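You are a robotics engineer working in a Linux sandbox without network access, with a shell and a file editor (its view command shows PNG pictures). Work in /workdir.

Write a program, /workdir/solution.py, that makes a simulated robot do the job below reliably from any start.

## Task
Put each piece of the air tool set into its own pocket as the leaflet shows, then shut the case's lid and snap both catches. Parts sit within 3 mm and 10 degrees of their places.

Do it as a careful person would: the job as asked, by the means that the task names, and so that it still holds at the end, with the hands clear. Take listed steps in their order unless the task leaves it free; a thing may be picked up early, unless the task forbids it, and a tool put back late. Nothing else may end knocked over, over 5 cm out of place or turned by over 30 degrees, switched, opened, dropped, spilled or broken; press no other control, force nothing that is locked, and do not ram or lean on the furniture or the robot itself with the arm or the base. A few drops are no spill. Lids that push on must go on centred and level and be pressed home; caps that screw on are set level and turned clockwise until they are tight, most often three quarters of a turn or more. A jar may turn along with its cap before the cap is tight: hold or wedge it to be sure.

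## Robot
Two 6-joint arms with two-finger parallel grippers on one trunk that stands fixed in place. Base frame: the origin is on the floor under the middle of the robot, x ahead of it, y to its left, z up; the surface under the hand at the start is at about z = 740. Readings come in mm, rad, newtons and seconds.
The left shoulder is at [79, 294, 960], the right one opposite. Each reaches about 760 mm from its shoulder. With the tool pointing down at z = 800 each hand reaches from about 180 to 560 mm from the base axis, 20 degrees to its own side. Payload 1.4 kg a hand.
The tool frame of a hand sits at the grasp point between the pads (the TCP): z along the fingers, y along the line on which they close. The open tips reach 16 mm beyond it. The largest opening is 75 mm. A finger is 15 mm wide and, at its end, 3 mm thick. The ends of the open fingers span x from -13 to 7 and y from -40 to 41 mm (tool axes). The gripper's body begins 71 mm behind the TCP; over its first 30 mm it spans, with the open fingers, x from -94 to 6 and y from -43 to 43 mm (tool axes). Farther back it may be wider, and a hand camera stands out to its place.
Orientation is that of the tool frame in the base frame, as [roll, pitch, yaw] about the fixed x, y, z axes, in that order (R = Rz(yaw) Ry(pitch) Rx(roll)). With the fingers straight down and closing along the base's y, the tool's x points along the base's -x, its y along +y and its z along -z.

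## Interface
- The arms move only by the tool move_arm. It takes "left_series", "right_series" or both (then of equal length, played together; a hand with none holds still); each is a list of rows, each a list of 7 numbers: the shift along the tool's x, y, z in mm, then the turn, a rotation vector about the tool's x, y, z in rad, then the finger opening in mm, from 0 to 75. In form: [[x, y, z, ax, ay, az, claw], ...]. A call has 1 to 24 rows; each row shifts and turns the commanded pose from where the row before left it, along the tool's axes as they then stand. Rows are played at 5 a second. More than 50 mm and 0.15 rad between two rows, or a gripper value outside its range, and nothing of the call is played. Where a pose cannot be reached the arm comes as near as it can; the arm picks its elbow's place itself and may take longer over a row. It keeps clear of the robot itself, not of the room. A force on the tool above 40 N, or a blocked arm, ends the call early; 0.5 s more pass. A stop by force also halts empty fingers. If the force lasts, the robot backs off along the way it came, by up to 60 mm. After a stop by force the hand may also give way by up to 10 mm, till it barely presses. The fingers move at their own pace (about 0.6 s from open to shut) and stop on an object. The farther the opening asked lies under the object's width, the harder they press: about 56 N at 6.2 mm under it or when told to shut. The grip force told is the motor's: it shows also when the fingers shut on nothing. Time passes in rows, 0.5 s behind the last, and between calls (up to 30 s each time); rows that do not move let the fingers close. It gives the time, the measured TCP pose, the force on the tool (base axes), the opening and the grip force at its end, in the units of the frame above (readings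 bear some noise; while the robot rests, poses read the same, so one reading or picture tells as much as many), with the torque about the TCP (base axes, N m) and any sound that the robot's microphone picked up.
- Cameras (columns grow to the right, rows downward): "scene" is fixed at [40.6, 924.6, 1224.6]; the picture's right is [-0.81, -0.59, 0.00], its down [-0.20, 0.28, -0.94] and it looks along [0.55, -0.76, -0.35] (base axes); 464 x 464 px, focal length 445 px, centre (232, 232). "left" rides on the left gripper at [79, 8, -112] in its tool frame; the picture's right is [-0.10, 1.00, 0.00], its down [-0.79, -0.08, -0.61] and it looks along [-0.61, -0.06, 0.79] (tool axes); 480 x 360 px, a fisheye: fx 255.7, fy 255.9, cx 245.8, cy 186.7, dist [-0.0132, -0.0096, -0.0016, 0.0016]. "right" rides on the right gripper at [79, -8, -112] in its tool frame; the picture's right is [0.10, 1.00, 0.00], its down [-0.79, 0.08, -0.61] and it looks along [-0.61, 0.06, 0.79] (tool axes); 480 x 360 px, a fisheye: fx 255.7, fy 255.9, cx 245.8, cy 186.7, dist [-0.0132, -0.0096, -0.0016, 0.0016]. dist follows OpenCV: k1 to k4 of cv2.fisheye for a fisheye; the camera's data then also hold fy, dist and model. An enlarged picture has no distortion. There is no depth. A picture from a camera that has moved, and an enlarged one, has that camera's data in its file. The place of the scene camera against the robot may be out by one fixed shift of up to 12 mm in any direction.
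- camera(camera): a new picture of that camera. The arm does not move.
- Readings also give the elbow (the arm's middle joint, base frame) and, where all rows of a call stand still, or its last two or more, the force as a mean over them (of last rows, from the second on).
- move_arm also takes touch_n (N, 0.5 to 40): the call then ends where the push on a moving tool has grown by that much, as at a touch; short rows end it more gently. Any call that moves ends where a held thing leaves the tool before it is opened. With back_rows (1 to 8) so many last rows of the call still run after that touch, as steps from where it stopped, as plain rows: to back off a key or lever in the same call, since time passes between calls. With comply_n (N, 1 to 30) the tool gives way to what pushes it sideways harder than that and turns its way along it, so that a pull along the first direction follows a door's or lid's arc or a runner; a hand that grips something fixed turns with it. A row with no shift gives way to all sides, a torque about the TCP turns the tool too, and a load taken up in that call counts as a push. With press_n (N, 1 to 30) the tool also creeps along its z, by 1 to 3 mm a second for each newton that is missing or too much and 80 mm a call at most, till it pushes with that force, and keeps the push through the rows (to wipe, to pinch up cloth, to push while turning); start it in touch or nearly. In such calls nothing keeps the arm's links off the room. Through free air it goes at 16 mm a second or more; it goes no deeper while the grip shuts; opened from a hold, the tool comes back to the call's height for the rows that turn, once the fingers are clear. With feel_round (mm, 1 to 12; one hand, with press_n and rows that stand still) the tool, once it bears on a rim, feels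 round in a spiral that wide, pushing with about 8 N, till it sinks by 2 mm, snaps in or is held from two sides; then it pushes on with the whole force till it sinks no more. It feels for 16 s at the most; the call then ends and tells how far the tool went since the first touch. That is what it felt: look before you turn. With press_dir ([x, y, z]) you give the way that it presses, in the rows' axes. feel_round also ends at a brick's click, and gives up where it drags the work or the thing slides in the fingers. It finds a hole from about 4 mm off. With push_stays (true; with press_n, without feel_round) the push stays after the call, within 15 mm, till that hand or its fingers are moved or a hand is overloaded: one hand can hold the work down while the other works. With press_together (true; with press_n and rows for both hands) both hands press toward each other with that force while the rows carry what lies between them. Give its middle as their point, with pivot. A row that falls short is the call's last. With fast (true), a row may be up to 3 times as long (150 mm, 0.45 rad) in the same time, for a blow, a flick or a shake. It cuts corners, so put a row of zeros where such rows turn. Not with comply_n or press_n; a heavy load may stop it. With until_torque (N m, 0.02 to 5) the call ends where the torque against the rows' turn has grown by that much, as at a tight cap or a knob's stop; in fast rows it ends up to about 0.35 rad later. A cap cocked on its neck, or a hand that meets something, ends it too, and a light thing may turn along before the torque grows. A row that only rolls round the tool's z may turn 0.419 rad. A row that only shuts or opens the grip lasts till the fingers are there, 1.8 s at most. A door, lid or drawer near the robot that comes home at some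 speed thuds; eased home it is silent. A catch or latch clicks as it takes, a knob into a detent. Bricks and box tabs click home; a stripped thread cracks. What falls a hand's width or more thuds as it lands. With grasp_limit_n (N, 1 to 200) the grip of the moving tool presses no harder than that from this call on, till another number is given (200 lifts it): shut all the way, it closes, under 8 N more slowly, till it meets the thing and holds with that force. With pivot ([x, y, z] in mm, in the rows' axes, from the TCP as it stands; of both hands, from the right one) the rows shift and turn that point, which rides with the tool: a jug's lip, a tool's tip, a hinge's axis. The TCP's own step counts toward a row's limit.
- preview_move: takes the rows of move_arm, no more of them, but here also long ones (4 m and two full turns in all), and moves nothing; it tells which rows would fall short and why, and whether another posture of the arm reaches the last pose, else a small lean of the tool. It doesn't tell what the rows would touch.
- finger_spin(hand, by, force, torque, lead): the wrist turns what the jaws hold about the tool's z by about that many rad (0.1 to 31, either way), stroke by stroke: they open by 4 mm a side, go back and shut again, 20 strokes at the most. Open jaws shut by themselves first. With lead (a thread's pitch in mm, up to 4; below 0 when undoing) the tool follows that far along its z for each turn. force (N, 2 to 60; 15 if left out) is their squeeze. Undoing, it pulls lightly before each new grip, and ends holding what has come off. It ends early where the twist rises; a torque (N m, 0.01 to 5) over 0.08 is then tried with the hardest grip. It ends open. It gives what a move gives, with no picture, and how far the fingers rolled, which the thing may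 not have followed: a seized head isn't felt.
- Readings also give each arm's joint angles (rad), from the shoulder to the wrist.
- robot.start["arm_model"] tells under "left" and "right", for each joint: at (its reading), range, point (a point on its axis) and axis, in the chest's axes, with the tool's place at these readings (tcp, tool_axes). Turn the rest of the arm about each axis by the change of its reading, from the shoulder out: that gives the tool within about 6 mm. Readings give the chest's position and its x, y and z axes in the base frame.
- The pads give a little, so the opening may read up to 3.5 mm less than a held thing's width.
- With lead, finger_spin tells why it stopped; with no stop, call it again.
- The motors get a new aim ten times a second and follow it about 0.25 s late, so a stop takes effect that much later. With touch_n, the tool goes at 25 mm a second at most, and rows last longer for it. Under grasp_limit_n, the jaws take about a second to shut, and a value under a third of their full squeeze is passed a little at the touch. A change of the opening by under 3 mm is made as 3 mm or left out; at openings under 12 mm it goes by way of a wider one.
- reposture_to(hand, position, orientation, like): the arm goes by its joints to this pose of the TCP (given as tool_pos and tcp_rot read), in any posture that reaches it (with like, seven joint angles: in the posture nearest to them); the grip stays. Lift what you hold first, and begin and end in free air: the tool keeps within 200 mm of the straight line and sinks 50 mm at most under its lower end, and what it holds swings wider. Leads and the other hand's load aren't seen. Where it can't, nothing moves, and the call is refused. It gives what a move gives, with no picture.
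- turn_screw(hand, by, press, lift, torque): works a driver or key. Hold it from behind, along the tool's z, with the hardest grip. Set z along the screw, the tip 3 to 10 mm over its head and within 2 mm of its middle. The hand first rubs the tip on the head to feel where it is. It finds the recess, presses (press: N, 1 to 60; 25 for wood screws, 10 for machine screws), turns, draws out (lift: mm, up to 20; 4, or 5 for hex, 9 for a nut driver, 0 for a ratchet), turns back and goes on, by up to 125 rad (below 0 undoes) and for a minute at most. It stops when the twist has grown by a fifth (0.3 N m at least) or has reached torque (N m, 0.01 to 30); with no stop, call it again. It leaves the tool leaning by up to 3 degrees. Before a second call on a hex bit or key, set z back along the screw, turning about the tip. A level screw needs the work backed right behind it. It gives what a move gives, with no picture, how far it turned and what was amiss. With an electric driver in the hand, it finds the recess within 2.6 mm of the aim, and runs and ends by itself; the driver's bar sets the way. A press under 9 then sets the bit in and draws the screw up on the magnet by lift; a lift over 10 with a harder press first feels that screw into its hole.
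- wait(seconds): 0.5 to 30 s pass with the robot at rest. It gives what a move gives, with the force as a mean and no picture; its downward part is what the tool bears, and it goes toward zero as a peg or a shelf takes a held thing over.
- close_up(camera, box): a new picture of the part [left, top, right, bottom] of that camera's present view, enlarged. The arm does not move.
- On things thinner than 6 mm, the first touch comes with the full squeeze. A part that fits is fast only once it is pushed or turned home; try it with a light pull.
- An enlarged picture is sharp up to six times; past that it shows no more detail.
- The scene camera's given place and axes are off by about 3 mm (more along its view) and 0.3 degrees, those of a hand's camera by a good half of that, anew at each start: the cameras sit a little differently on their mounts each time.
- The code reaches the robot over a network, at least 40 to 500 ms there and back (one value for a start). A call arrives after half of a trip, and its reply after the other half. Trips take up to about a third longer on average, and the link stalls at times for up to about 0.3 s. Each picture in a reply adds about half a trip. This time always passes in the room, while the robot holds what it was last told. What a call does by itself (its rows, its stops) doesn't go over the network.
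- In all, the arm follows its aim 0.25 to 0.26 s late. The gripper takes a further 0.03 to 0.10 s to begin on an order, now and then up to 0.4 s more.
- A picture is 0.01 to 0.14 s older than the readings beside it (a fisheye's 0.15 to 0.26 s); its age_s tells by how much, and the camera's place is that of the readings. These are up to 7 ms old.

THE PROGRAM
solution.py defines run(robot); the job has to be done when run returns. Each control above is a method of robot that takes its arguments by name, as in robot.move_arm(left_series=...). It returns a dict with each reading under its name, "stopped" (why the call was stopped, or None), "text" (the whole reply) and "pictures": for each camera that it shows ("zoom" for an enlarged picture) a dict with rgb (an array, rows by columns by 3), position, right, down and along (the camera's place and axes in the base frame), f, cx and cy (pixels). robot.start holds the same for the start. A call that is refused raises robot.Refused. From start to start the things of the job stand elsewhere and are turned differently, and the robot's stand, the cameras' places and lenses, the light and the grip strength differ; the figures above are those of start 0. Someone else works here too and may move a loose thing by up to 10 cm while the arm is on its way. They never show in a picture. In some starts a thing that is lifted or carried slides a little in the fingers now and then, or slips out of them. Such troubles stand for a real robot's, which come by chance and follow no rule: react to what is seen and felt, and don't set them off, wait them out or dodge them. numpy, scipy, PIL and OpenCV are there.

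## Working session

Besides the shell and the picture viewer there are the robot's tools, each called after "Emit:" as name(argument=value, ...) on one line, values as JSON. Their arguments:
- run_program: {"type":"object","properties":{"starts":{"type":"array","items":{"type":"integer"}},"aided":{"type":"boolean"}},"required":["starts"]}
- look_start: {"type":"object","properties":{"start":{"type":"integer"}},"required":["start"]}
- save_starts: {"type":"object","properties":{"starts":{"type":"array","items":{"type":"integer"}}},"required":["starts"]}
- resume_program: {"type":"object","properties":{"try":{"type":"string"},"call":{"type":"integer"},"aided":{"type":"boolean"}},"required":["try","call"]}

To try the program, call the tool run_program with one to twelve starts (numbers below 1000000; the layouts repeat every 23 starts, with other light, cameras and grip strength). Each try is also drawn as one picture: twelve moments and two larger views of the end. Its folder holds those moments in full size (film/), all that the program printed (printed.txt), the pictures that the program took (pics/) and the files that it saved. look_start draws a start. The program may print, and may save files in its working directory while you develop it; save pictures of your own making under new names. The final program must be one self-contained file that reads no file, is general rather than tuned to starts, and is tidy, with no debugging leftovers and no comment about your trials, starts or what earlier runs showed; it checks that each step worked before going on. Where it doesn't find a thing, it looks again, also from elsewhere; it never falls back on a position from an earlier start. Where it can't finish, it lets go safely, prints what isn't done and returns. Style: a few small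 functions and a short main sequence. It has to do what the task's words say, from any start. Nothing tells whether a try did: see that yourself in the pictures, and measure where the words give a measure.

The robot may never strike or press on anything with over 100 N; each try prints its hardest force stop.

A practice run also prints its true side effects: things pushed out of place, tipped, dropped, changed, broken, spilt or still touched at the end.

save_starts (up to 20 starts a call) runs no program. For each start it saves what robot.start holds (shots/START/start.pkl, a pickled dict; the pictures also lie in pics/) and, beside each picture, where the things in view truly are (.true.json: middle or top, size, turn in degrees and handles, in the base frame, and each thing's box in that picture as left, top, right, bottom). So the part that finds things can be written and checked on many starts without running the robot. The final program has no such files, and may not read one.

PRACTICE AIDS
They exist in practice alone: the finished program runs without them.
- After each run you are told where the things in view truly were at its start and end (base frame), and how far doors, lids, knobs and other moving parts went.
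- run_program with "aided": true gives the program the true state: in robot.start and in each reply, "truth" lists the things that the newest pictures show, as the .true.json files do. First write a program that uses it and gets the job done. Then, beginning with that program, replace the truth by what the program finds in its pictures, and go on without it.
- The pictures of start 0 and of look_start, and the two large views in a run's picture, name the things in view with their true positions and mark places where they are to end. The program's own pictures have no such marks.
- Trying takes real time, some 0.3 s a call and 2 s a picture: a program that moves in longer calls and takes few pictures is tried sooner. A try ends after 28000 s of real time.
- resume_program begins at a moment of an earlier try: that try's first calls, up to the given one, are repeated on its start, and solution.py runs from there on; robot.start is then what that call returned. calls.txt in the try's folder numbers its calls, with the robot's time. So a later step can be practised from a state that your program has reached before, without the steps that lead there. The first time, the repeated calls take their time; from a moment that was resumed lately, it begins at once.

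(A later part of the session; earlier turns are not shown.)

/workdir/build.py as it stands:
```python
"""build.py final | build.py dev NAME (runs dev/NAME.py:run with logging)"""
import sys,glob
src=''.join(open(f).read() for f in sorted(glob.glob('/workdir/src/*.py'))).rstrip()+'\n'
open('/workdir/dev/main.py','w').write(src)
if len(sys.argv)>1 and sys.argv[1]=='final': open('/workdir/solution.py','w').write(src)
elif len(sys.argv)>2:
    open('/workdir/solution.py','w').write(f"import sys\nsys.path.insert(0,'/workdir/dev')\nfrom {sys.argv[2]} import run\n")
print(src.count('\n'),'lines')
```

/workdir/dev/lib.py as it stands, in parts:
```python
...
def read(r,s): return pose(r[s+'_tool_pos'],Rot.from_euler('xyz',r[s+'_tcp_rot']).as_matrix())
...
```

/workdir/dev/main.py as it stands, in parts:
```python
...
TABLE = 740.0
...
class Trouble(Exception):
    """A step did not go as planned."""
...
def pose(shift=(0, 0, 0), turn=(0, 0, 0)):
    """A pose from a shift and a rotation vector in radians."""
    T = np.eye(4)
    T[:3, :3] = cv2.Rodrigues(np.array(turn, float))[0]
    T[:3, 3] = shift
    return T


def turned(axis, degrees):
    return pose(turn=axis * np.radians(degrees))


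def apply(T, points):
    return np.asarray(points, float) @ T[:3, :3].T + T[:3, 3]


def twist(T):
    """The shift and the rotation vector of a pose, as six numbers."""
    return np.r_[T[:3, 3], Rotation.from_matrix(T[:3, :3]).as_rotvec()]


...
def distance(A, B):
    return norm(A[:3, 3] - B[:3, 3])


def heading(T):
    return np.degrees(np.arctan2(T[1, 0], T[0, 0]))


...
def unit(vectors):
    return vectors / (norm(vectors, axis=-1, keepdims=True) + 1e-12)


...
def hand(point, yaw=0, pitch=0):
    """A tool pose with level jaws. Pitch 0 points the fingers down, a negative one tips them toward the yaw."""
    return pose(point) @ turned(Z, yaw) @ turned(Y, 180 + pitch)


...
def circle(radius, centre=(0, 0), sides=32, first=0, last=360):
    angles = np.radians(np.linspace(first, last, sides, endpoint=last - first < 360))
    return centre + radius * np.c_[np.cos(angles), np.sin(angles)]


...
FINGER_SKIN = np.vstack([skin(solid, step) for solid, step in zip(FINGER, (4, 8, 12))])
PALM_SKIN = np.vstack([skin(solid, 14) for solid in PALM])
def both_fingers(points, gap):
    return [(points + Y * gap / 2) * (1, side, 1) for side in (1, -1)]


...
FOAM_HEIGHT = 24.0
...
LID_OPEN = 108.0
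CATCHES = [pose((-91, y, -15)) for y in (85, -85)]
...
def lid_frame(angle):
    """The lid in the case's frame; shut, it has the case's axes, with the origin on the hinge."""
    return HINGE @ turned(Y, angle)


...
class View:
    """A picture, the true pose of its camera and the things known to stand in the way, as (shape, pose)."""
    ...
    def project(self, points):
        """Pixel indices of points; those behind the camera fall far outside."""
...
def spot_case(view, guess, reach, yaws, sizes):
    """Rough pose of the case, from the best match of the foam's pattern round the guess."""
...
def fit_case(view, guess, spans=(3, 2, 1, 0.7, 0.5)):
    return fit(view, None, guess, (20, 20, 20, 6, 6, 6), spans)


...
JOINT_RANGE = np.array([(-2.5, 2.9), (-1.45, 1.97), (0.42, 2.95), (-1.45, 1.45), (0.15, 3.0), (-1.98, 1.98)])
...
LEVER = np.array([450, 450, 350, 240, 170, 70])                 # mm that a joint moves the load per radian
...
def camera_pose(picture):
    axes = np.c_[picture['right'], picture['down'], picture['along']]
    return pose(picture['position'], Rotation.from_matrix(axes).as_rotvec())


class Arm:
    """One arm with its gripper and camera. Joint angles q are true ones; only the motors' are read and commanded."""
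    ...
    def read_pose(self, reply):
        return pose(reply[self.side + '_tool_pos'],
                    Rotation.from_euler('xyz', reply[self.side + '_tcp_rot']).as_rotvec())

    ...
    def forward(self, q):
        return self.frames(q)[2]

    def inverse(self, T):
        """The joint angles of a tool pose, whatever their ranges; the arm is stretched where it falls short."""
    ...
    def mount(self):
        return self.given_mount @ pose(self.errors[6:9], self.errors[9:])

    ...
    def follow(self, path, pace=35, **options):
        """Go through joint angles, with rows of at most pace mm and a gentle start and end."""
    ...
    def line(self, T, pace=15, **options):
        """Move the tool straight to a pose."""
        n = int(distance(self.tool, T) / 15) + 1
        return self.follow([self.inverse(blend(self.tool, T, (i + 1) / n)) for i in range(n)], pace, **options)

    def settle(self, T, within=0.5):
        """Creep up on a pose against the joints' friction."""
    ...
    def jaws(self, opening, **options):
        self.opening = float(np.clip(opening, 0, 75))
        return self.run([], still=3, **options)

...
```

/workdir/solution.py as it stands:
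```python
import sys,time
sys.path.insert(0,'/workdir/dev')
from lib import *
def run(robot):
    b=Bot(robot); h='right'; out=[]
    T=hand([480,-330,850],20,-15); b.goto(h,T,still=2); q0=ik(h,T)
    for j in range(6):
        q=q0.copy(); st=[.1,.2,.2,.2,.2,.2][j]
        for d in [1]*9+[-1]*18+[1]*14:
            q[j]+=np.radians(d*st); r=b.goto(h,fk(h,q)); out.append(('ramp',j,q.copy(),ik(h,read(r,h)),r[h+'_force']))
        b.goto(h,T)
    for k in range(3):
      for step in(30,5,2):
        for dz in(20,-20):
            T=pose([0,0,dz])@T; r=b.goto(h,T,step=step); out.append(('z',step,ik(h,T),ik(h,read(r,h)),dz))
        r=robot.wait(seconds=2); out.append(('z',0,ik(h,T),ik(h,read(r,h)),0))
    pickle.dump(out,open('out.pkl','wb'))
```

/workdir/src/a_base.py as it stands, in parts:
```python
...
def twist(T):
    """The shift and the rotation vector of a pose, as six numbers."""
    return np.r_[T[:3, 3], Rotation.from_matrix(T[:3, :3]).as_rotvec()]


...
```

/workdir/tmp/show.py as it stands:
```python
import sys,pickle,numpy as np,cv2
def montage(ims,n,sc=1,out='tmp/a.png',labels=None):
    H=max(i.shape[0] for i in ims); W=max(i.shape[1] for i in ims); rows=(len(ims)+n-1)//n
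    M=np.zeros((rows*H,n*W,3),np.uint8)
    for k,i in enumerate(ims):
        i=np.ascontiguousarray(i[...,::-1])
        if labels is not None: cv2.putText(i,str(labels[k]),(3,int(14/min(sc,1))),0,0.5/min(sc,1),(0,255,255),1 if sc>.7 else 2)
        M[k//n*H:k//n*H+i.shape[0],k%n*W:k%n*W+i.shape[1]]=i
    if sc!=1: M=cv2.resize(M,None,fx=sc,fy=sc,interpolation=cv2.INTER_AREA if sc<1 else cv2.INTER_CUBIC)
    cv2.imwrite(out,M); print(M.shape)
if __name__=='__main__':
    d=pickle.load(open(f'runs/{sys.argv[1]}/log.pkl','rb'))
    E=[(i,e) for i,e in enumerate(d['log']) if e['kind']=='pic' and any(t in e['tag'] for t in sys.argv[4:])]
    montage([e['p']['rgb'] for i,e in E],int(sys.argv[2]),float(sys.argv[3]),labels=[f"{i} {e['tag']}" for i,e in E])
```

```bash
cd /workdir/src && cat > e_plan.py <<'E'

# ---------------------------------------------------------------- the workplace, and ways through it

@dataclass
class Site:
    """What is known of the workplace."""
    arms: list
    case: np.ndarray = None
    lid: float = LID_OPEN
    parts: list = field(default_factory=list)

    def other(self, arm):
        return self.arms[arm is self.arms[0]]

    def boxes(self, arm, skip=()):
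        """What the arm has to keep off, as (inverse pose, middle, half size). skip holds parts, 'lid' or 'catches'."""
        elbow, wrist, tool = self.other(arm).frames(self.other(arm).q)
        boxes = [(pose(), (-999, -999, 0), (1999, 999, TABLE)), (pose(), (-200, -370, 0), (130, 370, 1000)),
                 (elbow, (-60, -60, -60), (300, 60, 115)), (wrist, (-55, -60, -125), (110, 60, 55)),
                 (tool, (-100, -60, -200), (105, 60, -60)), (tool, (-60, -50, -60), (8, 50, 16)),
                 (self.case, (-85, -142, -FOAM_HEIGHT), (100, 142, 0))]
        if 'lid' not in skip:
            lid = self.case @ lid_frame(self.lid)
            boxes += [(lid, (-179, -142, 0), (0, 142, 36)), (lid, (-199, -26, 11), (-179, 26, 19))]
        if 'catches' not in skip:
            boxes += [(self.case @ catch, (-33, -21, -9), (6, 21, 24)) for catch in CATCHES]
        for part in self.parts:
            if part.pose is not None and not any(part is thing for thing in (*skip, arm.load)):
                boxes += [(part.pose, *box) for box in part.kind.boxes]
        frames, lows, highs = map(np.array, zip(*boxes))
        return inv(frames), (lows + highs) / 2, (highs - lows) / 2


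def gap_to(boxes, points, radii=0):
    """The least distance from balls to boxes; below zero where they overlap."""
    frames, middles, halves = boxes
    centre = (points.min(0) + points.max(0)) / 2
    rough = np.max(abs(frames[:, :3, :3] @ centre + frames[:, :3, 3] - middles) - halves, 1)
    least, reach = 99.0, np.max(norm(points - centre, axis=1) + radii)
    for i in np.argsort(rough):
        if rough[i] - reach < least:
            out = abs(apply(frames[i], points) - middles[i]) - halves[i]
            least = min(least, np.min(norm(np.maximum(out, 0), axis=1) + np.minimum(out.max(1), 0) - radii))
    return least


def clearance(arm, q, boxes, gap, load=None):
    """Room round the arm and its load (points in the tool frame), with more asked for the bulky links."""
    elbow, wrist, tool = arm.frames(q)
    links = np.vstack([apply(elbow, [(x, 0, 60) for x in range(40, 250, 40)]),
                       apply(wrist, [(0, -25, 0), (0, 25, 0), (0, 0, -40), (0, 0, -74), (40, 0, -74), (75, 0, -74)])])
    room = min(gap_to(boxes, apply(tool, np.vstack(both_fingers(FINGER_SKIN, gap)))),
               gap_to(boxes, apply(tool, PALM_SKIN), 4), gap_to(boxes, links, 48))
    return room if load is None else min(room, gap_to(boxes, apply(tool, load)))


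def stride(a, b):
    return norm((a - b) * LEVER)


def detours(arm, q):
    """Joint angles above and behind a posture."""
    T = arm.forward(q)
    inward = unit((arm.base - T[:3, 3]) * (1, 1, 0))
    shifts = (40, 0), (90, 0), (30, 60), (90, 70), (170, 40), (160, 150), (60, 170), (240, 110), (230, 250)
    ways = [arm.inverse(pose(Z * up + inward * back) @ T) for up, back in shifts]
    return [np.clip(way, JOINT_RANGE[:, 0] + 0.12, JOINT_RANGE[:, 1] - 0.12) for way in ways]


def route(site, arm, goal, margin=25):
    """The shortest free way to joint angles by way of two detours at most, or None."""
    boxes = site.boxes(arm)
    load = apply(arm.grip, arm.load.kind.skin) if arm.load else None
    room = lambda q: clearance(arm, q, boxes, arm.gap, load)
    stops = [arm.q, goal, *detours(arm, arm.q), *detours(arm, goal)]
    ends = [(q, room(q) - 1) for q in stops[:2]]
    known = {}

    def free(i, j):
        if (i, j) not in known:
            steps = np.linspace(stops[i], stops[j], int(stride(stops[i], stops[j]) / 25) + 3)
            known[i, j] = all(room(q) >= min(margin, *(spare + 0.1 * stride(q, end) for end, spare in ends))
                              for q in steps)
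        return known[i, j]

    middles = range(2, len(stops))
    ways = [(0, *via, 1) for count in range(3) for via in itertools.permutations(middles, count)]
    for way in sorted(ways, key=lambda way: sum(stride(stops[i], stops[j]) + 10 for i, j in zip(way, way[1:]))):
        if all(free(i, j) for i, j in sorted(zip(way, way[1:]), key=lambda leg: known.get(leg, True))):
            return [stops[i] for i in way[1:]]
    return None


def park_pose(arm):
    return hand((190, 500 * arm.sign, 1000), 50 * arm.sign)


def travel(site, arm, T, park_other=True):
    """Take the tool to a pose through free air, with the other arm out of the way."""
    other = site.other(arm)
    if park_other and distance(other.tool, park_pose(other)) > 60:
        travel(site, other, park_pose(other), park_other=False)
    path = route(site, arm, arm.inverse(T))
    if path is None:
        raise Trouble(f'no free way for the {arm.side} arm')
    stopped = arm.follow(path, still=1)
    if stopped:
        raise Trouble(f'the {arm.side} arm was stopped: {stopped}')


def viewpoint(arm, point, yaw, pitch, range_):
    """A tool pose from which the camera sees a point at that range, clear of the fingers."""
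    T = hand((0, 0, 0), yaw, pitch)
    return pose(point - apply(T, arm.mount[:3, 3] + range_ * unit(np.array([-0.3, 0, 1])))) @ T


def can_stand(site, arm, T, margin=30):
    q = arm.inverse(T)
    return arm.room(q) > 0.06 and clearance(arm, q, site.boxes(arm), 75) > margin


def azimuth(arm, point):
    return np.degrees(np.arctan2(point[1] - arm.base[1], point[0] - arm.base[0]))


# ---------------------------------------------------------------- finding the case and calibrating on it

def search_case(site):
    """Look for the case from where the hands are, then from other places."""
    for spot in (None, (450, 0), (450, 200), (450, -200)):
        for arm in site.arms:
            if spot:
                arm.follow([arm.inverse(hand((300, spot[1] / 2 + 220 * arm.sign, 1040), -25 * arm.sign, -15))])
            view = arm.look()
            rough = spot_case(view, pose((480, 0, TABLE + FOAM_HEIGHT)), (220, 280), range(-24, 25, 4),
                              (0.88, 0.94, 1, 1.06, 1.12))
            case, met = fit_case(view, rough, (12, 8, 5, 3, 2, 1.5, 1))
            if met > 0.7:
                return levelled(case)
    raise Trouble('the case was not found')


def levelled(case):
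    return pose((*case[:2, 3], TABLE + FOAM_HEIGHT)) @ turned(Z, heading(case))


def solve_errors(site, sightings):
    """Fit both arms' errors and the case's place to sightings: (arm, its bent angles, its camera in the case)."""
    spread = np.tile(np.r_[np.radians([2] * 6), 1.2, 1.2, 3, np.radians([0.25] * 3)], 2)
    first = site.case

    def misses(x):
        site.arms[0].errors, site.arms[1].errors = (x[:24] * spread).reshape(2, 12)
        site.case = first @ pose((x[24], x[25], 0), Z * x[26] / 100)
        steps = [twist(inv(arm.forward(bent + arm.errors[:6])) @ site.case @ camera @ inv(arm.mount))
                 for arm, bent, camera in sightings]
        return np.r_[np.ravel(np.array(steps) * (2, 2, 2, 450, 450, 450)), x[:24], x[24:] / 30]

    start = np.r_[np.ravel([arm.errors for arm in site.arms]) / spread, 0, 0, 0]
    misses(least_squares(misses, start, loss='soft_l1', f_scale=2, max_nfev=15).x)


def calibrate(site):
    """Learn where the hands and cameras truly are, from views of the case in many postures."""
    sightings = []
    for arm in site.arms:
        seen = len(sightings)
        for turn, pitch, range_, aside in ((0, -10, 360, 0), (50, -15, 300, 40), (75, 5, 260, -40), (15, -40, 330, -70),
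                                           (0, 10, 230, 80), (-45, 0, 250, -50), (-70, -15, 300, 60),
                                           (-20, -35, 250, 0), (25, -15, 210, -60), (0, -25, 440, 0)):
            middle = apply(site.case, (-20, aside * arm.sign, 0))
            stands = (viewpoint(arm, middle, azimuth(arm, middle) + turn * arm.sign * share, pitch - lean, range_)
                      for share in (1, 0.7, 0.4) for lean in (0, 15, 30))
            T = next((T for T in stands if can_stand(site, arm, T, 45)), None)
            if T is None:
                continue
            travel(site, arm, T)
            view = arm.look(site.case[:3, 3], 165)
            rough = spot_case(view, site.case, (50, 50), (-6, -3, 0, 3, 6), (0.94, 1, 1.06))
            case, met = fit_case(view, rough, (8, 5, 3, 2, 1, 0.7))
            if met > 0.7:
                sightings.append((arm, arm.bent, inv(case) @ view.camera))
                solve_errors(site, sightings)
        if len(sightings) - seen < 4:
            raise Trouble(f'the {arm.side} hand could not be calibrated')
    return sightings

E
cd .. && cat > dev/hook.py <<'E'
"""dev-only logging round main"""
import sys,pickle,time,traceback; sys.path.insert(0,'/workdir/dev')
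import numpy as np, main
np.set_printoptions(precision=1,suppress=True,linewidth=200)
LOG=[]; F=None; STATE={}
def say(*a,show=False):
    global F
    if F is None: F=open('notes.txt','w')
    s=' '.join(f'{v:.2f}' if isinstance(v,(float,np.floating)) else str(v) for v in a)
    F.write(f"[{STATE.get('n',0)}] {s}\n"); F.flush()
    if show: print(s)
class Spy:
    def __init__(s,robot): s._r=robot; s.start=robot.start; s.Refused=robot.Refused; STATE.update(n=0,pic=0,last=robot.start); LOG.append(dict(kind='start',start=robot.start))
    def __getattr__(s,name):
        f=getattr(s._r,name)
        def g(**kw):
            r=f(**kw); STATE['n']+=1
            if r.get('pictures'): STATE['pic']+=1
            if name=='move_arm':
                STATE['last']=r
                LOG.append(dict(kind='move',n=STATE['n'],kw=kw,r={k:v for k,v in r.items() if k!='pictures'}))
                extra=[l for l in r['text'].split('\n') if not l.startswith(('time','left_','right_','chest','left joints','right joints'))]
                if extra or r['stopped']: say('   reply:',r['stopped'],extra)
            if r.get('truth'): STATE['truth']=r['truth']
            return r
        return g
_look=main.Arm.look
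def look(self,*a,**k):
    v=_look(self,*a,**k); v.pic=STATE['pic']
    LOG.append(dict(kind='look',n=STATE['n'],pic=v.pic,side=self.side,camera=v.camera,tool=self.tool,gap=self.gap,motors=self.motors,command=self.command,play=self.play,errors=self.errors,
        picture={k:x for k,x in v.picture.items() if k!='rgb'},truth=STATE.get('truth'),tag=STATE.get('tag') or sys._getframe(1).f_code.co_name,load=(self.load.kind.name,self.grip) if self.load else None))
    return v
main.Arm.look=look
def scene(robot,box=None):
    r=robot.camera(camera='scene') if box is None else robot.close_up(camera='scene',box=box)
    return STATE['pic']
def scene_at(robot,point,radius):
    p=robot.start['pictures']['scene']; v=main.View(p,main.camera_pose(p)); c=v.project(np.array(point,float)); h=max(20,p['f']*radius/np.linalg.norm(point-v.eye))
    c=np.clip(c,h,464-h); return scene(robot,[int(x) for x in np.r_[c-h,c+h]])
def wrap(fn):
    def run(robot):
        t=time.time()
        try: fn(Spy(robot))
        except Exception: s=traceback.format_exc(); say(s); print(s[-900:])
        finally:
            pickle.dump(LOG,open('log.pkl','wb')); say('real',time.time()-t,'cpu',time.process_time(),'calls',STATE['n'],'pics',STATE['pic'],show=True)
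    return run
E
cat > dev/t_lid.py <<'E'
from hook import *
from main import *
@wrap
def run(robot):
    site=Site([Arm(robot,s) for s in('left','right')])
    site.case=search_case(site); say(site.case[:3,3],heading(site.case),show=True)
    S=calibrate(site)
    say(site.case[:3,3],heading(site.case),len(S),show=True)
    for a in site.arms: say(np.degrees(a.errors[:6]),a.errors[6:9],np.degrees(a.errors[9:]),show=True)
    for arm,bent,cam in S:
        t=twist(inv(arm.forward(bent+arm.errors[:6]))@site.case@cam@inv(arm.mount)); say(arm.side,t[:3],np.degrees(t[3:]).round(2).tolist())
    pickle.dump((site.case,[a.errors for a in site.arms],STATE['n']),open('/workdir/tmp/cal0.pkl','wb'))
E
python3 build.py dev t_lid
```

```text
699 lines
```

Emit:
run_program(starts=[0])

```text
start 0: the program ran to its end; ended at 78 s after 33 calls; force stops 0; side effects: none; picture: runs/009_start0/film.png
truly, at the start (base frame, mm): blow gun middle [572.0, 222.0, 751.0], turned -126.0 degrees; dial gauge middle [402.0, -404.0, 752.0], turned -106.0 degrees; thread tape roll middle [334.0, -261.0, 749.0], turned 45.0 degrees; tire chuck middle [381.0, 187.0, 749.0], turned -83.0 degrees; quick coupler middle [438.0, -474.0, 762.0], turned -139.0 degrees; hex reducer middle [502.0, -338.0, 755.0], turned -112.0 degrees; quick coupler middle [422.0, -235.0, 762.0], turned 79.0 degrees; hex reducer middle [388.0, -562.0, 755.0], turned -29.0 degrees; steel nipple middle [533.0, -224.0, 760.0], turned 174.0 degrees; steel nipple middle [477.0, -286.0, 760.0], turned 15.0 degrees; steel nipple middle [352.0, -470.0, 760.0], turned -169.0 degrees; tee connector middle [309.0, 181.0, 748.0], turned -68.0 degrees; elbow connector middle [483.0, 343.0, 748.0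], turned 121.0 degrees; straight connector middle [313.0, 79.0, 748.0], turned 123.0 degrees; left case catch middle [346.0, 35.0, 757.0], turned to 60.0 degrees (shut 0.0, open 60.0); air tool case middle [452.0, -50.0, 752.0], turned -90.0 degrees
truly, at the end (base frame, mm): blow gun middle [572.0, 222.0, 751.0], turned -126.0 degrees; dial gauge middle [402.0, -404.0, 752.0], turned -106.0 degrees; thread tape roll middle [334.0, -261.0, 749.0], turned 45.0 degrees; tire chuck middle [381.0, 187.0, 749.0], turned -83.0 degrees; quick coupler middle [438.0, -474.0, 762.0], turned -139.0 degrees; hex reducer middle [502.0, -338.0, 755.0], turned -112.0 degrees; quick coupler middle [422.0, -235.0, 762.0], turned 79.0 degrees; hex reducer middle [388.0, -562.0, 755.0], turned -29.0 degrees; steel nipple middle [533.0, -224.0, 760.0], turned 174.0 degrees; steel nipple middle [477.0, -286.0, 760.0], turned 15.0 degrees; steel nipple middle [352.0, -470.0, 760.0], turned -169.0 degrees; tee connector middle [309.0, 181.0, 748.0], turned -68.0 degrees; elbow connector middle [483.0, 343.0, 748.0], turned 121.0 degrees; straight connector middle [313.0, 79.0, 748.0], turned 123.0 degrees; right case catch middle [346.0, -135.0, 757.0], turned to 60.0 degrees (shut 0.0, open 60.0); left case catch middle [346.0, 35.0, 757.0], turned to 60.0 degrees (shut 0.0, open 60.0)
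truly, parts that move: left case catch turns from 0 (shut) to 60 (open) degrees: 60 at the start, 60 to 60 on the way, 60 at the end; right case catch turns from 0 (shut) to 60 (open) degrees: 60 at the start, 60 to 60 on the way, 60 at the end
[442.9 -56.6 764. ] -3.79
[450.3 -43.5 764. ] 1.34 15
[-2.2 -0.3  0.1  3.1 -1.7  2.6] [ 0.1 -2.2  5.1] [-0.1 -0.1 -0.2]
[ 0.7 -0.2 -0.5  0.2 -0.3 -0.2] [ 0.8  0.1 -3. ] [-0.3  0.  -0.1]
real 60.20 cpu 32.57 calls 33 pics 16
```

```bash
cd /workdir && cat runs/009_start0/notes.txt | cut -c1-200; python3 - <<'E'
import sys,pickle; sys.path.insert(0,'tmp')
from show import montage
import cv2,glob
fs=sorted(glob.glob('runs/009_start0/pics/*zoom.png'))
montage([cv2.imread(f)[...,::-1] for f in fs],5,.5,labels=[f[-12:] for f in fs])
E
```

```text
[1] [442.9 -56.6 764. ] -3.79
[33] [450.3 -43.5 764. ] 1.34 15
[33] [-2.2 -0.3  0.1  3.1 -1.7  2.6] [ 0.1 -2.2  5.1] [-0.1 -0.1 -0.2]
[33] [ 0.7 -0.2 -0.5  0.2 -0.3 -0.2] [ 0.8  0.1 -3. ] [-0.3  0.  -0.1]
[33] left [-0.2  0.6  0.7] [0.05, -0.12, 0.13]
[33] left [ 0.1  0.  -0.8] [-0.05, 0.03, -0.09]
[33] left [ 0.4 -0.3 -0. ] [-0.05, -0.04, -0.07]
[33] left [-0.6  0.3 -0.7] [-0.11, 0.07, -0.11]
[33] left [ 3.1 -2.7  0.3] [0.02, 0.02, 0.01]
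[33] left [-0.7 -0.4 -0.2] [-0.06, 0.08, -0.12]
[33] left [0.2 1.  0.4] [0.03, -0.09, 0.13]
[33] left [ 0.1  0.3 -0.5] [0.17, -0.02, 0.11]
[33] left [-0.2 -0.2  1.8] [0.08, -0.0, 0.01]
[33] right [-0.5 -0.1 -1.1] [0.02, 0.16, 0.05]
[33] right [0.5 0.4 0.3] [0.0, 0.11, -0.02]
[33] right [0.1 0.2 0.3] [0.14, -0.05, 0.1]
[33] right [-0.2 -0.4 -0.3] [-0.17, -0.16, -0.13]
[33] right [0.5 0.1 0.1] [0.16, -0.27, 0.08]
[33] right [-0.2 -0.1  0.3] [-0.13, 0.07, -0.09]
[33] real 60.20 cpu 32.57 calls 33 pics 16
(720, 1200, 3)
```

View /workdir/tmp/a.png

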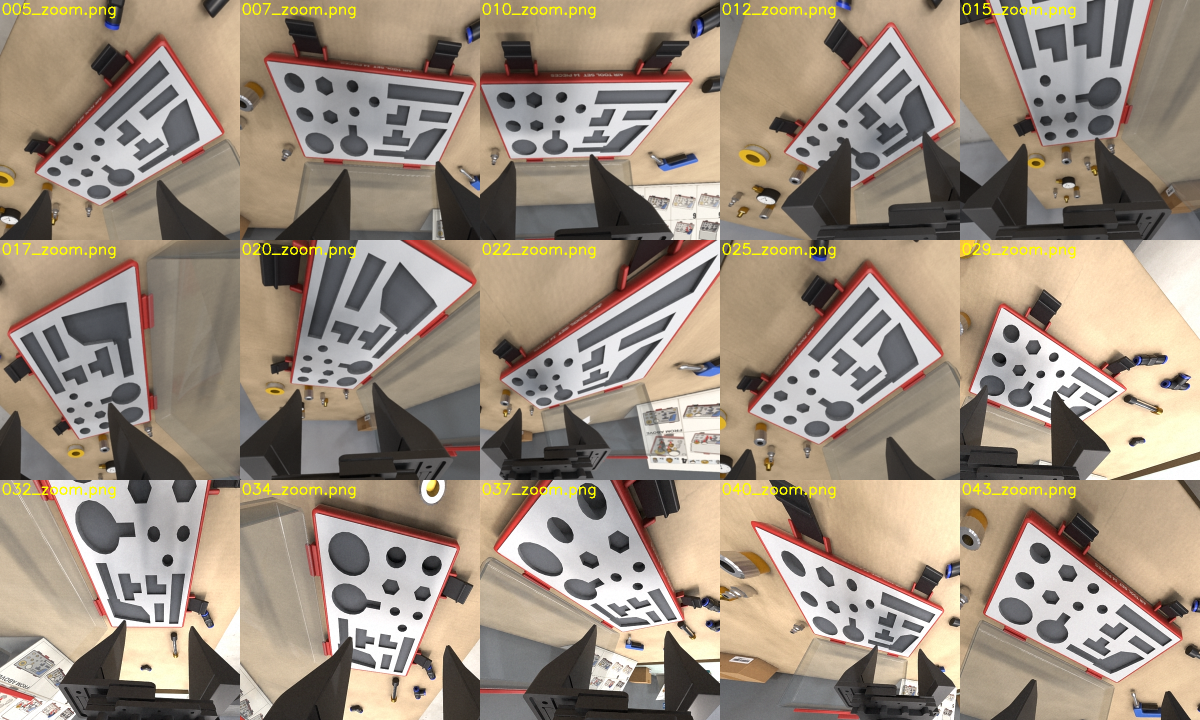

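```bash
cd /workdir && tail -4 runs/009_start0/calls.txt | cut -c1-200 && python3 - <<'E'
import re
s=open('src/a_base.py').read()
s=s.replace("Rotation.from_matrix(T[:3, :3]).as_rotvec()]","cv2.Rodrigues(T[:3, :3])[0].ravel()]")
open('src/a_base.py','w').write(s)
s=open('dev/hook.py').read()
s+='''
import copy,os
def checkpoint(site,name):
    robots=[a.robot for a in site.arms]
    for a in site.arms: a.robot=None
    pickle.dump((site,STATE['n']),open(f'ck_{name}.pkl','wb'))
    for a,r in zip(site.arms,robots): a.robot=r
    say('checkpoint',name,STATE['n'])
def restore(robot,run,name):
    site,n=pickle.load(open(f'/workdir/runs/{run}/ck_{name}.pkl','rb')); STATE['n']=n
    for a in site.arms: a.robot=robot
    return site
'''
open('dev/hook.py','w').write(s)
E
cat > dev/t_lid.py <<'E'
from hook import *
from main import *
def tab(site,angle,pitch,back=0):
    p=apply(site.case@lid_frame(angle),(-190,0,15))
    return hand(p,heading(site.case),pitch)@pose((1,0,-11-back))
@wrap
def run(robot):
    site=Site([Arm(robot,s) for s in('left','right')])
    site.case=search_case(site)
    S=calibrate(site)
    arm=site.arms[0]
    travel(site,arm,tab(site,108,-70,50))
    checkpoint(site,'cal')
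    c=site.case[:3,3]+[40,0,90]
    arm.look(tab(site,108,-70)[:3,3],60)
    arm.line(tab(site,108,-70)); arm.settle(tab(site,108,-70)); arm.look(tab(site,108,-70)[:3,3],60); scene_at(robot,arm.tool[:3,3],80)
    arm.jaws(0,grasp_limit_n=10); say('gap',arm.gap,show=True)
    for a0,a1 in((108,90),(90,70)):
        arm.follow([arm.inverse(tab(site,a,-70)) for a in np.linspace(a0,a1,5)[1:]],10); say(a1,arm.gap,arm.force,(inv(tab(site,a1,-70))@arm.tool)[:3,3],show=True)
        arm.look(arm.tool[:3,3],60); scene_at(robot,c,200)
    checkpoint(site,'lid70')
    arm.jaws(75); scene_at(robot,c,200); robot.wait(seconds=3); scene_at(robot,c,200)
E
python3 build.py dev t_lid
cat > tmp/m.py <<'E'
"""m.py run ncols scale first [last] : montage of the run's pictures (negative = from the end)"""
import sys,glob,cv2,os; sys.path.insert(0,'/workdir/tmp')
from show import montage
run=glob.glob(f'/workdir/runs/{sys.argv[1]}*')[0]
fs=sorted(f for f in glob.glob(run+'/pics/*.png') if not os.path.basename(f).startswith('000'))
a=int(sys.argv[4]); fs=fs[a:int(sys.argv[5])] if len(sys.argv)>5 else fs[a:]
montage([cv2.imread(f)[...,::-1] for f in fs],int(sys.argv[2]),float(sys.argv[3]),labels=[os.path.basename(f)[:-4] for f in fs])
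E
```

```text
30 72.9 s move_arm
31 73.0 s close_up
32 78.2 s move_arm
33 78.3 s close_up
699 lines
```

Emit:
run_program(starts=[0])

```text
start 0: the program ran to its end; ended at 118 s after 57 calls; force stops 0; side effects: none; picture: runs/010_start0/film.png
truly, at the start (base frame, mm): blow gun middle [572.0, 222.0, 751.0], turned -126.0 degrees; dial gauge middle [402.0, -404.0, 752.0], turned -106.0 degrees; thread tape roll middle [334.0, -261.0, 749.0], turned 45.0 degrees; tire chuck middle [381.0, 187.0, 749.0], turned -83.0 degrees; quick coupler middle [438.0, -474.0, 762.0], turned -139.0 degrees; hex reducer middle [502.0, -338.0, 755.0], turned -112.0 degrees; quick coupler middle [422.0, -235.0, 762.0], turned 79.0 degrees; hex reducer middle [388.0, -562.0, 755.0], turned -29.0 degrees; steel nipple middle [533.0, -224.0, 760.0], turned 174.0 degrees; steel nipple middle [477.0, -286.0, 760.0], turned 15.0 degrees; steel nipple middle [352.0, -470.0, 760.0], turned -169.0 degrees; tee connector middle [309.0, 181.0, 748.0], turned -68.0 degrees; elbow connector middle [483.0, 343.0, 748.0], turned 121.0 degrees; straight connector middle [313.0, 79.0, 748.0], turned 123.0 degrees; left case catch middle [346.0, 35.0, 757.0], turned to 60.0 degrees (shut 0.0, open 60.0); air tool case middle [452.0, -50.0, 752.0], turned -90.0 degrees
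truly, at the end (base frame, mm): blow gun middle [572.0, 222.0, 751.0], turned -126.0 degrees; dial gauge middle [402.0, -404.0, 752.0], turned -106.0 degrees; thread tape roll middle [334.0, -261.0, 749.0], turned 45.0 degrees; tire chuck middle [381.0, 187.0, 749.0], turned -83.0 degrees; quick coupler middle [438.0, -474.0, 762.0], turned -139.0 degrees; hex reducer middle [502.0, -338.0, 755.0], turned -112.0 degrees; quick coupler middle [422.0, -235.0, 762.0], turned 79.0 degrees; hex reducer middle [388.0, -562.0, 755.0], turned -29.0 degrees; steel nipple middle [533.0, -224.0, 760.0], turned 174.0 degrees; steel nipple middle [477.0, -286.0, 760.0], turned 15.0 degrees; steel nipple middle [352.0, -470.0, 760.0], turned -169.0 degrees; tee connector middle [309.0, 181.0, 748.0], turned -68.0 degrees; elbow connector middle [483.0, 343.0, 748.0], turned 121.0 degrees; straight connector middle [313.0, 79.0, 748.0], turned 123.0 degrees; clear case lid middle [541.0, -51.0, 861.0], turned to 70.5 degrees (shut 0.0, open 108.0); air tool case middle [452.0, -50.0, 752.0], turned -90.0 degrees
truly, parts that move: left case catch turns from 0 (shut) to 60 (open) degrees: 60 at the start, 60 to 60 on the way, 60 at the end; right case catch turns from 0 (shut) to 60 (open) degrees: 60 at the start, 60 to 60 on the way, 60 at the end; clear case lid turns from 0 (shut) to 108 (open) degrees: 108 at the start, 70.5 to 108 on the way, 70.5 at the end
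gap 49.90
90 49.90 [ 5.1 -4.2  0.9] [-6.2  1.8  0.4]
70 49.90 [ 4.  -3.1  1. ] [-6.6  1.7 -0.8]
real 75.48 cpu 33.95 calls 57 pics 25
```

```bash
cd /workdir && python3 tmp/m.py 010 4 .7 -8; grep -v "left \[\|right \[" runs/010_start0/notes.txt | cut -c1-250
```

```text
(672, 1344, 3)
[36] checkpoint cal 36
[47] gap 49.90
[48] 90 49.90 [ 5.1 -4.2  0.9] [-6.2  1.8  0.4]
[51] 70 49.90 [ 4.  -3.1  1. ] [-6.6  1.7 -0.8]
[53] checkpoint lid70 53
[57] real 75.48 cpu 33.95 calls 57 pics 25
```

View /workdir/tmp/a.png

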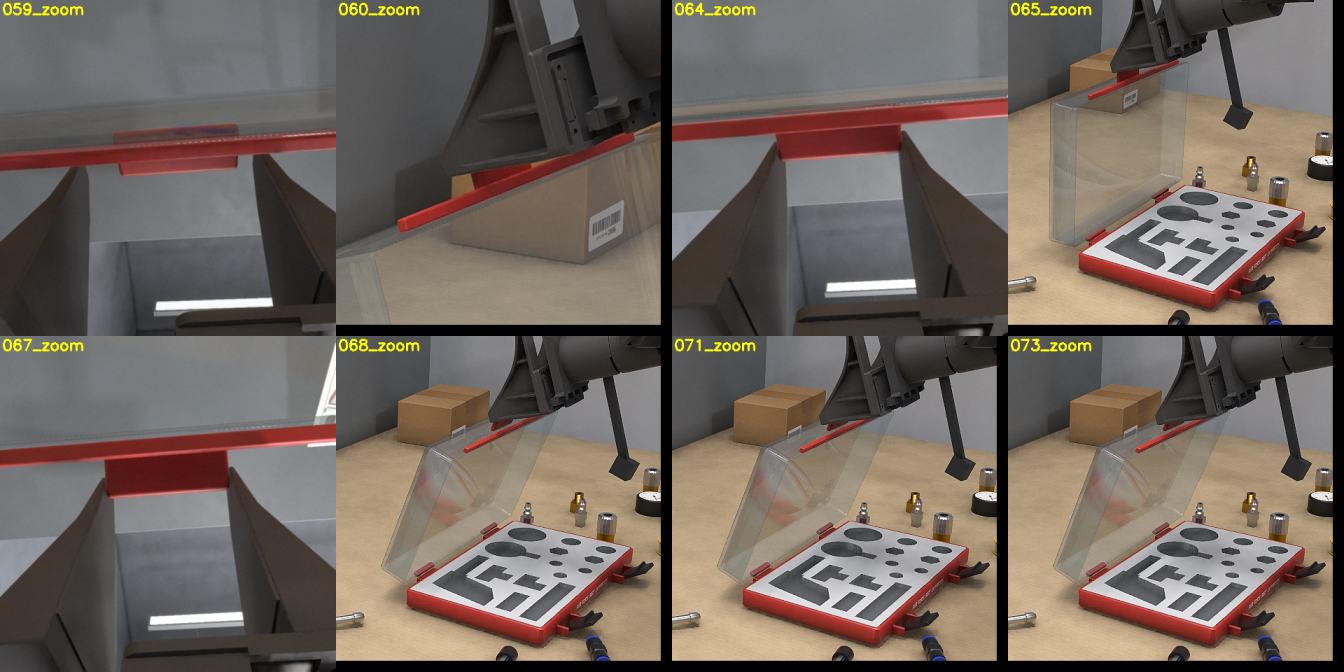

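```bash
cd /workdir && cat > tmp/lags.py <<'E'
import sys,pickle,glob; sys.path.insert(0,'/workdir/dev')
from main import *
np.set_printoptions(precision=2,suppress=True,linewidth=200)
def lags(run):
    L=pickle.load(open(glob.glob(f'/workdir/runs/{run}*')[0]+'/log.pkl','rb'))
    class R: start=L[0]['start']
    A={s:Arm(R,s) for s in('left','right')}; C={s:A[s].forward(A[s].command) for s in A}; out=[]
    for e in L:
        if e['kind']!='move': continue
        for s in A:
            if s+'_series' not in e['kw']: continue
            a=A[s]; c0=a.inverse(C[s])
            for r in e['kw'][s+'_series']: C[s]=C[s]@pose(r[:3],r[3:6])
            m=a.inverse(a.read_pose(e['r'])); c=a.inverse(C[s])
            out.append((e['n'],s,np.degrees(c-c0),np.degrees(m-a.motors),np.degrees(c-m),m,e['r'])); a.motors=m
    return out
if __name__=='__main__':
    for n,s,dc,dm,lag,m,r in lags(sys.argv[1]):
        if int(sys.argv[2])<=n<=int(sys.argv[3]): print(n,s[0],' '.join(f'{v:6.2f}' for v in dm),'|',' '.join(f'{v:5.2f}' for v in lag),'|',' '.join(f'{v:4.1f}' for v in m[1:4]))
E
python3 tmp/lags.py 010 0 60
cat > dev/t_lid.py <<'E'
from hook import *
from main import *
def tab(site,angle,pitch,back=0):
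    p=apply(site.case@lid_frame(angle),(-190,0,15))
    return hand(p,heading(site.case),pitch)@pose((1,0,-11-back))
@wrap
def run(robot):
    site=restore(robot,'010_start0','lid70'); arm=site.arms[0]
    c=site.case[:3,3]+[0,0,50]
    for a0,a1 in((70,45),(45,22),(22,8),(8,-1)):
        arm.follow([arm.inverse(tab(site,a,np.interp(a,(0,70),(-50,-70)))) for a in np.linspace(a0,a1,5)[1:]],10); say(a1,arm.gap,arm.force,show=True)
        arm.look(arm.tool[:3,3],60)
        arm.jaws(70); robot.wait(seconds=2);  scene_at(robot,c,160)
        arm.jaws(0,grasp_limit_n=10); say('gap',arm.gap,show=True)
    checkpoint(site,'shut')
E
python3 build.py dev t_lid
```

```text
2 r -26.01  -3.49  -5.62   8.57  -0.66  24.12 | -0.38 -0.62 -0.43  0.38 -0.21 -0.12 |  0.0  1.7  1.4
3 l  28.07  -3.81   4.79 -26.60   1.36 -16.40 |  0.37 -0.44 -0.06 -0.05  0.15 -0.24 |  0.2  1.7  0.8
5 l   2.94  28.00 -37.57  22.96  14.80  54.03 |  0.20  0.59 -0.25  0.09  0.10  0.18 |  0.7  1.0  1.2
7 l   8.62  10.30  -6.69  -8.02   8.25   1.47 |  0.07  0.98 -0.62  0.03  0.13  0.02 |  0.9  0.9  1.1
9 l -18.73   0.70   3.05   4.91 -22.08 -58.58 | -0.08  0.99 -0.80  0.63 -0.31 -0.10 |  0.9  1.0  1.2
11 l   8.86  11.18 -25.91   8.08 -10.93 -45.94 |  0.43  1.58 -2.29  1.47 -0.29 -0.27 |  1.1  0.5  1.3
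13 l -13.39 -21.49  30.15  -0.46  -3.74 -31.10 | -0.27 -0.72 -0.13  0.09 -0.37 -0.23 |  0.7  1.0  1.3
15 l   5.54 -19.30  48.19 -58.49   0.64  54.49 |  0.21 -0.72  0.20 -0.36 -0.20  0.34 |  0.4  1.9  0.3
17 l  14.91  23.08 -34.35  15.81  27.92  48.13 |  0.21  0.71 -0.55  0.58  0.30  0.04 |  0.8  1.3  0.6
19 l  -7.80 -44.37  22.06  25.52 -13.29 -25.42 | -0.28 -0.19 -0.13  0.49 -0.40 -0.32 | -0.0  1.7  1.0
21 l -102.40   3.22   2.31  19.82  -0.97  -7.01 | -0.42  0.32  0.17  0.53 -0.09 -0.24 |  0.0  1.7  1.3
22 r  81.30  32.06 -15.38 -22.59   0.33   6.34 |  0.21  0.67 -0.44  0.09  0.35  0.21 |  0.6  1.4  1.0
24 r  12.33   6.55 -12.64   2.11 -10.92 -47.05 |  0.26  0.21  0.48 -0.51 -0.20 -0.24 |  0.7  1.2  1.0
26 r -17.30 -13.32  12.06   8.03  -3.67 -29.64 | -0.07 -0.67 -0.02  0.27 -0.28 -0.25 |  0.5  1.4  1.2
28 r   7.60 -16.17  39.89 -53.10  -0.38  53.69 |  0.23 -0.46  0.14 -0.31  0.11  0.69 |  0.2  2.1  0.2
30 r  13.14  36.61 -57.43  39.24  22.23  47.94 |  0.24  0.92 -0.71  0.27  0.27  0.40 |  0.8  1.1  0.9
32 r  -5.78 -58.41  41.40   6.16  -6.64 -23.91 |  0.11 -0.79  0.70  0.24 -0.16 -0.25 | -0.2  1.8  1.0
34 r -92.09  12.53  -7.07  20.12  -0.59  -7.71 |  0.01  0.41 -0.40  0.30 -0.14 -0.26 |  0.0  1.7  1.4
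35 l  95.93  31.99 -21.55 -70.13  40.41  24.01 | -0.04  0.89 -0.56 -0.81 -0.05 -0.01 |  0.6  1.3  0.1
36 l   6.16   4.37   2.89 -12.00   2.29   1.31 | -0.13  0.64  1.01 -1.24  0.20  0.21 |  0.7  1.4 -0.1
38 l  -4.20   9.27  -9.07  -1.50  -3.89  -2.20 | -0.14  0.86 -0.38  0.06 -0.14 -0.34 |  0.8  1.2 -0.1
39 l   0.46   0.23  -0.83   0.94   0.33  -0.39 |  0.25  0.82 -0.74  0.65  0.45  0.05 |  0.8  1.2 -0.1
40 l   0.14   0.19  -0.95   0.82   0.18   0.51 |  0.22  0.62 -0.26  0.19  0.27  0.44 |  0.9  1.2 -0.1
41 l   0.09  -0.10  -0.07   0.01  -0.23   0.28 |  0.13 -0.45  0.74 -0.57 -0.33  0.16 |  0.8  1.2 -0.1
42 l  -0.27   0.06   0.60  -0.40  -0.17  -0.51 | -0.29 -0.68  1.12 -0.58 -0.16 -0.23 |  0.9  1.2 -0.1
43 l  -0.25  -0.48   0.31  -0.62   0.45  -0.24 | -0.16 -1.33  0.14 -0.02  0.22  0.02 |  0.8  1.2 -0.1
44 l   0.32   0.09  -0.89   0.83  -0.57   0.51 |  0.22 -0.24  0.10  0.03 -0.08  0.37 |  0.8  1.2 -0.1
47 l  -0.05  -0.02  -0.08   0.21   0.53  -0.01 |  0.27 -0.22  0.18 -0.18 -0.60  0.38 |  0.8  1.2 -0.1
48 l   4.44 -10.90  15.73  -3.95   4.06   1.90 |  0.45 -0.73  0.48  0.63  0.35  1.06 |  0.7  1.5 -0.2
51 l   6.30  -8.25  13.75  -1.69   6.16   5.29 |  0.49 -0.35  0.91  0.34 -0.62  0.69 |  0.5  1.7 -0.2
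54 l  -0.06  -0.02   0.03   0.04   0.06  -0.06 |  0.55 -0.33  0.88  0.30 -0.68  0.75 |  0.5  1.7 -0.2
699 lines
```

Emit:
resume_program(try="010_start0", call=51)

```text
start 0: the program ran to its end; ended at 120 s after 4 calls; force stops 0; side effects: none; picture: runs/011_start0/film.png
truly, at the start (base frame, mm): blow gun middle [572.0, 222.0, 751.0], turned -126.0 degrees; dial gauge middle [402.0, -404.0, 752.0], turned -106.0 degrees; thread tape roll middle [334.0, -261.0, 749.0], turned 45.0 degrees; tire chuck middle [381.0, 187.0, 749.0], turned -83.0 degrees; quick coupler middle [438.0, -474.0, 762.0], turned -139.0 degrees; hex reducer middle [502.0, -338.0, 755.0], turned -112.0 degrees; quick coupler middle [422.0, -235.0, 762.0], turned 79.0 degrees; hex reducer middle [388.0, -562.0, 755.0], turned -29.0 degrees; steel nipple middle [533.0, -224.0, 760.0], turned 174.0 degrees; steel nipple middle [477.0, -286.0, 760.0], turned 15.0 degrees; steel nipple middle [352.0, -470.0, 760.0], turned -169.0 degrees; tee connector middle [309.0, 181.0, 748.0], turned -68.0 degrees; elbow connector middle [483.0, 343.0, 748.0], turned 121.0 degrees; straight connector middle [313.0, 79.0, 748.0], turned 123.0 degrees; left case catch middle [346.0, 35.0, 757.0], turned to 60.0 degrees (shut 0.0, open 60.0); air tool case middle [452.0, -50.0, 752.0], turned -90.0 degrees
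truly, at the end (base frame, mm): blow gun middle [572.0, 222.0, 751.0], turned -126.0 degrees; dial gauge middle [402.0, -404.0, 752.0], turned -106.0 degrees; thread tape roll middle [334.0, -261.0, 749.0], turned 45.0 degrees; tire chuck middle [381.0, 187.0, 749.0], turned -83.0 degrees; quick coupler middle [438.0, -474.0, 762.0], turned -139.0 degrees; hex reducer middle [502.0, -338.0, 755.0], turned -112.0 degrees; quick coupler middle [422.0, -235.0, 762.0], turned 79.0 degrees; hex reducer middle [388.0, -562.0, 755.0], turned -29.0 degrees; steel nipple middle [533.0, -224.0, 760.0], turned 174.0 degrees; steel nipple middle [477.0, -286.0, 760.0], turned 15.0 degrees; steel nipple middle [352.0, -470.0, 760.0], turned -169.0 degrees; tee connector middle [309.0, 181.0, 748.0], turned -68.0 degrees; elbow connector middle [483.0, 343.0, 748.0], turned 121.0 degrees; straight connector middle [313.0, 79.0, 748.0], turned 123.0 degrees; clear case lid middle [453.0, -50.0, 792.0], turned to -0.0 degrees (shut 0.0, open 108.0); air tool case middle [452.0, -50.0, 752.0], turned -90.0 degrees
truly, parts that move: left case catch turns from 0 (shut) to 60 (open) degrees: 60 at the start, 60 to 60 on the way, 60 at the end; right case catch turns from 0 (shut) to 60 (open) degrees: 60 at the start, 60 to 60 on the way, 60 at the end; clear case lid turns from 0 (shut) to 108 (open) degrees: 108 at the start, -0 to 108 on the way, -0 at the end
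45 49.90 [ 0.8 -0.7  1.2]
Traceback (most recent call last):
  File "/workdir/dev/hook.py", line 43, in run
    try: fn(Spy(robot))
         ~~^^^^^^^^^^^^
  File "/workdir/dev/t_lid.py", line 13, in run
    arm.jaws(70); robot.wait(seconds=2);  scene_at(robot,c,160)
                                          ~~~~~~~~^^^^^^^^^^^^^
  File "/workdir/dev/hook.py", line 38, in scene_at
    p=robot.start['pictures']['scene']; v=main.View(p,main.camera_pose(p)); c=v.project(np.array(point,float)); h=max(20,p['f']*radius/np.linalg.norm(point-v.eye))
      ~~~~~~~~~~~~~~~~~~~~~~~^^^^^^^^^
KeyError: 'scene'

real 3.50 cpu 0.91 calls 57 pics 1
```

```bash
cd /workdir && cat > dev/t_fric.py <<'E'
from hook import *
from main import *
@wrap
def run(robot):
    arm=Arm(robot,'right'); arm.run([],still=3)
    T=hand((430,-120,860),20,-10); q=arm.inverse(T)
    arm.run(np.linspace(arm.command,q,14)[1:]); out={}
    for j,st in((0,.05),(1,.12),(2,.1),(3,.1)):
        c=q.copy(); R=[]
        for s in [1]*16+[-1]*24+[1]*8:
            c=c.copy(); c[j]+=np.radians(s*st); arm.run([c]); R.append(np.degrees(np.r_[c-q,arm.motors-q]))
        out[j]=np.array(R)
    pickle.dump(out,open('/workdir/tmp/fr.pkl','wb'))
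E
python3 build.py dev t_fric
cat > tmp/plot.py <<'E'
import numpy as np,cv2
COL=[(0,0,220),(0,160,0),(220,0,0),(0,160,200),(200,0,200),(120,120,0),(0,0,0)]
def plot(series,title='',W=460,H=330,yr=None):
    im=np.full((H,W,3),255,np.uint8); a=np.concatenate([np.c_[x,y] for x,y in series]); lo,hi=a.min(0),a.max(0)
    if yr: lo[1],hi[1]=yr
    P=lambda x,y:(int(40+(x-lo[0])/(hi[0]-lo[0]+1e-9)*(W-50)),int(H-20-(y-lo[1])/(hi[1]-lo[1]+1e-9)*(H-40)))
    for k in(0,1):
        st=min((s*10.**e for e in range(-3,4) for s in(1,2,5) if (hi[k]-lo[k])/(s*10.**e)<9))
        for v in np.arange(np.ceil(lo[k]/st)*st,hi[k],st):
            p,q=(P(v,lo[1]),P(v,hi[1])) if k==0 else (P(lo[0],v),P(hi[0],v)); cv2.line(im,p,q,(220,220,220)); cv2.putText(im,f'{v:.3g}' if abs(v)>1e-9 else '0',(p[0]-10,H-5) if k==0 else (2,p[1]+4),0,.35,(0,0,0))
    for (x,y),c in zip(series,COL*9):
        pts=np.array([P(*v) for v in zip(x,y)]); cv2.polylines(im,[pts],False,c)
        for p in pts: cv2.circle(im,tuple(map(int,p)),2,c,-1)
    cv2.putText(im,title,(45,14),0,.45,(0,0,0)); return im
def save(ims,n):
    ims=ims+[ims[0]*0]*(-len(ims)%n); cv2.imwrite('/workdir/tmp/a.png',np.vstack([np.hstack(ims[i:i+n]) for i in range(0,len(ims),n)]))
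E
```

```text
699 lines
```

Emit:
run_program(starts=[0])

```text
start 0: the program ran to its end; ended at 158 s after 194 calls; force stops 0; side effects: none; picture: runs/012_start0/film.png
truly, at the start (base frame, mm): blow gun middle [572.0, 222.0, 751.0], turned -126.0 degrees; dial gauge middle [402.0, -404.0, 752.0], turned -106.0 degrees; thread tape roll middle [334.0, -261.0, 749.0], turned 45.0 degrees; tire chuck middle [381.0, 187.0, 749.0], turned -83.0 degrees; quick coupler middle [438.0, -474.0, 762.0], turned -139.0 degrees; hex reducer middle [502.0, -338.0, 755.0], turned -112.0 degrees; quick coupler middle [422.0, -235.0, 762.0], turned 79.0 degrees; hex reducer middle [388.0, -562.0, 755.0], turned -29.0 degrees; steel nipple middle [533.0, -224.0, 760.0], turned 174.0 degrees; steel nipple middle [477.0, -286.0, 760.0], turned 15.0 degrees; steel nipple middle [352.0, -470.0, 760.0], turned -169.0 degrees; tee connector middle [309.0, 181.0, 748.0], turned -68.0 degrees; elbow connector middle [483.0, 343.0, 748.0], turned 121.0 degrees; straight connector middle [313.0, 79.0, 748.0], turned 123.0 degrees; left case catch middle [346.0, 35.0, 757.0], turned to 60.0 degrees (shut 0.0, open 60.0); air tool case middle [452.0, -50.0, 752.0], turned -90.0 degrees
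truly, at the end (base frame, mm): blow gun middle [572.0, 222.0, 751.0], turned -126.0 degrees; dial gauge middle [402.0, -404.0, 752.0], turned -106.0 degrees; thread tape roll middle [334.0, -261.0, 749.0], turned 45.0 degrees; tire chuck middle [381.0, 187.0, 749.0], turned -83.0 degrees; quick coupler middle [438.0, -474.0, 762.0], turned -139.0 degrees; hex reducer middle [502.0, -338.0, 755.0], turned -112.0 degrees; quick coupler middle [422.0, -235.0, 762.0], turned 79.0 degrees; hex reducer middle [388.0, -562.0, 755.0], turned -29.0 degrees; steel nipple middle [533.0, -224.0, 760.0], turned 174.0 degrees; steel nipple middle [477.0, -286.0, 760.0], turned 15.0 degrees; steel nipple middle [352.0, -470.0, 760.0], turned -169.0 degrees; tee connector middle [309.0, 181.0, 748.0], turned -68.0 degrees; elbow connector middle [483.0, 343.0, 748.0], turned 121.0 degrees; straight connector middle [313.0, 79.0, 748.0], turned 123.0 degrees; air tool case middle [452.0, -50.0, 752.0], turned -90.0 degrees; right case catch middle [346.0, -135.0, 757.0], turned to 60.0 degrees (shut 0.0, open 60.0)
truly, parts that move: left case catch turns from 0 (shut) to 60 (open) degrees: 60 at the start, 60 to 60 on the way, 60 at the end; right case catch turns from 0 (shut) to 60 (open) degrees: 60 at the start, 60 to 60 on the way, 60 at the end
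real 49.38 cpu 1.83 calls 194 pics 0
```

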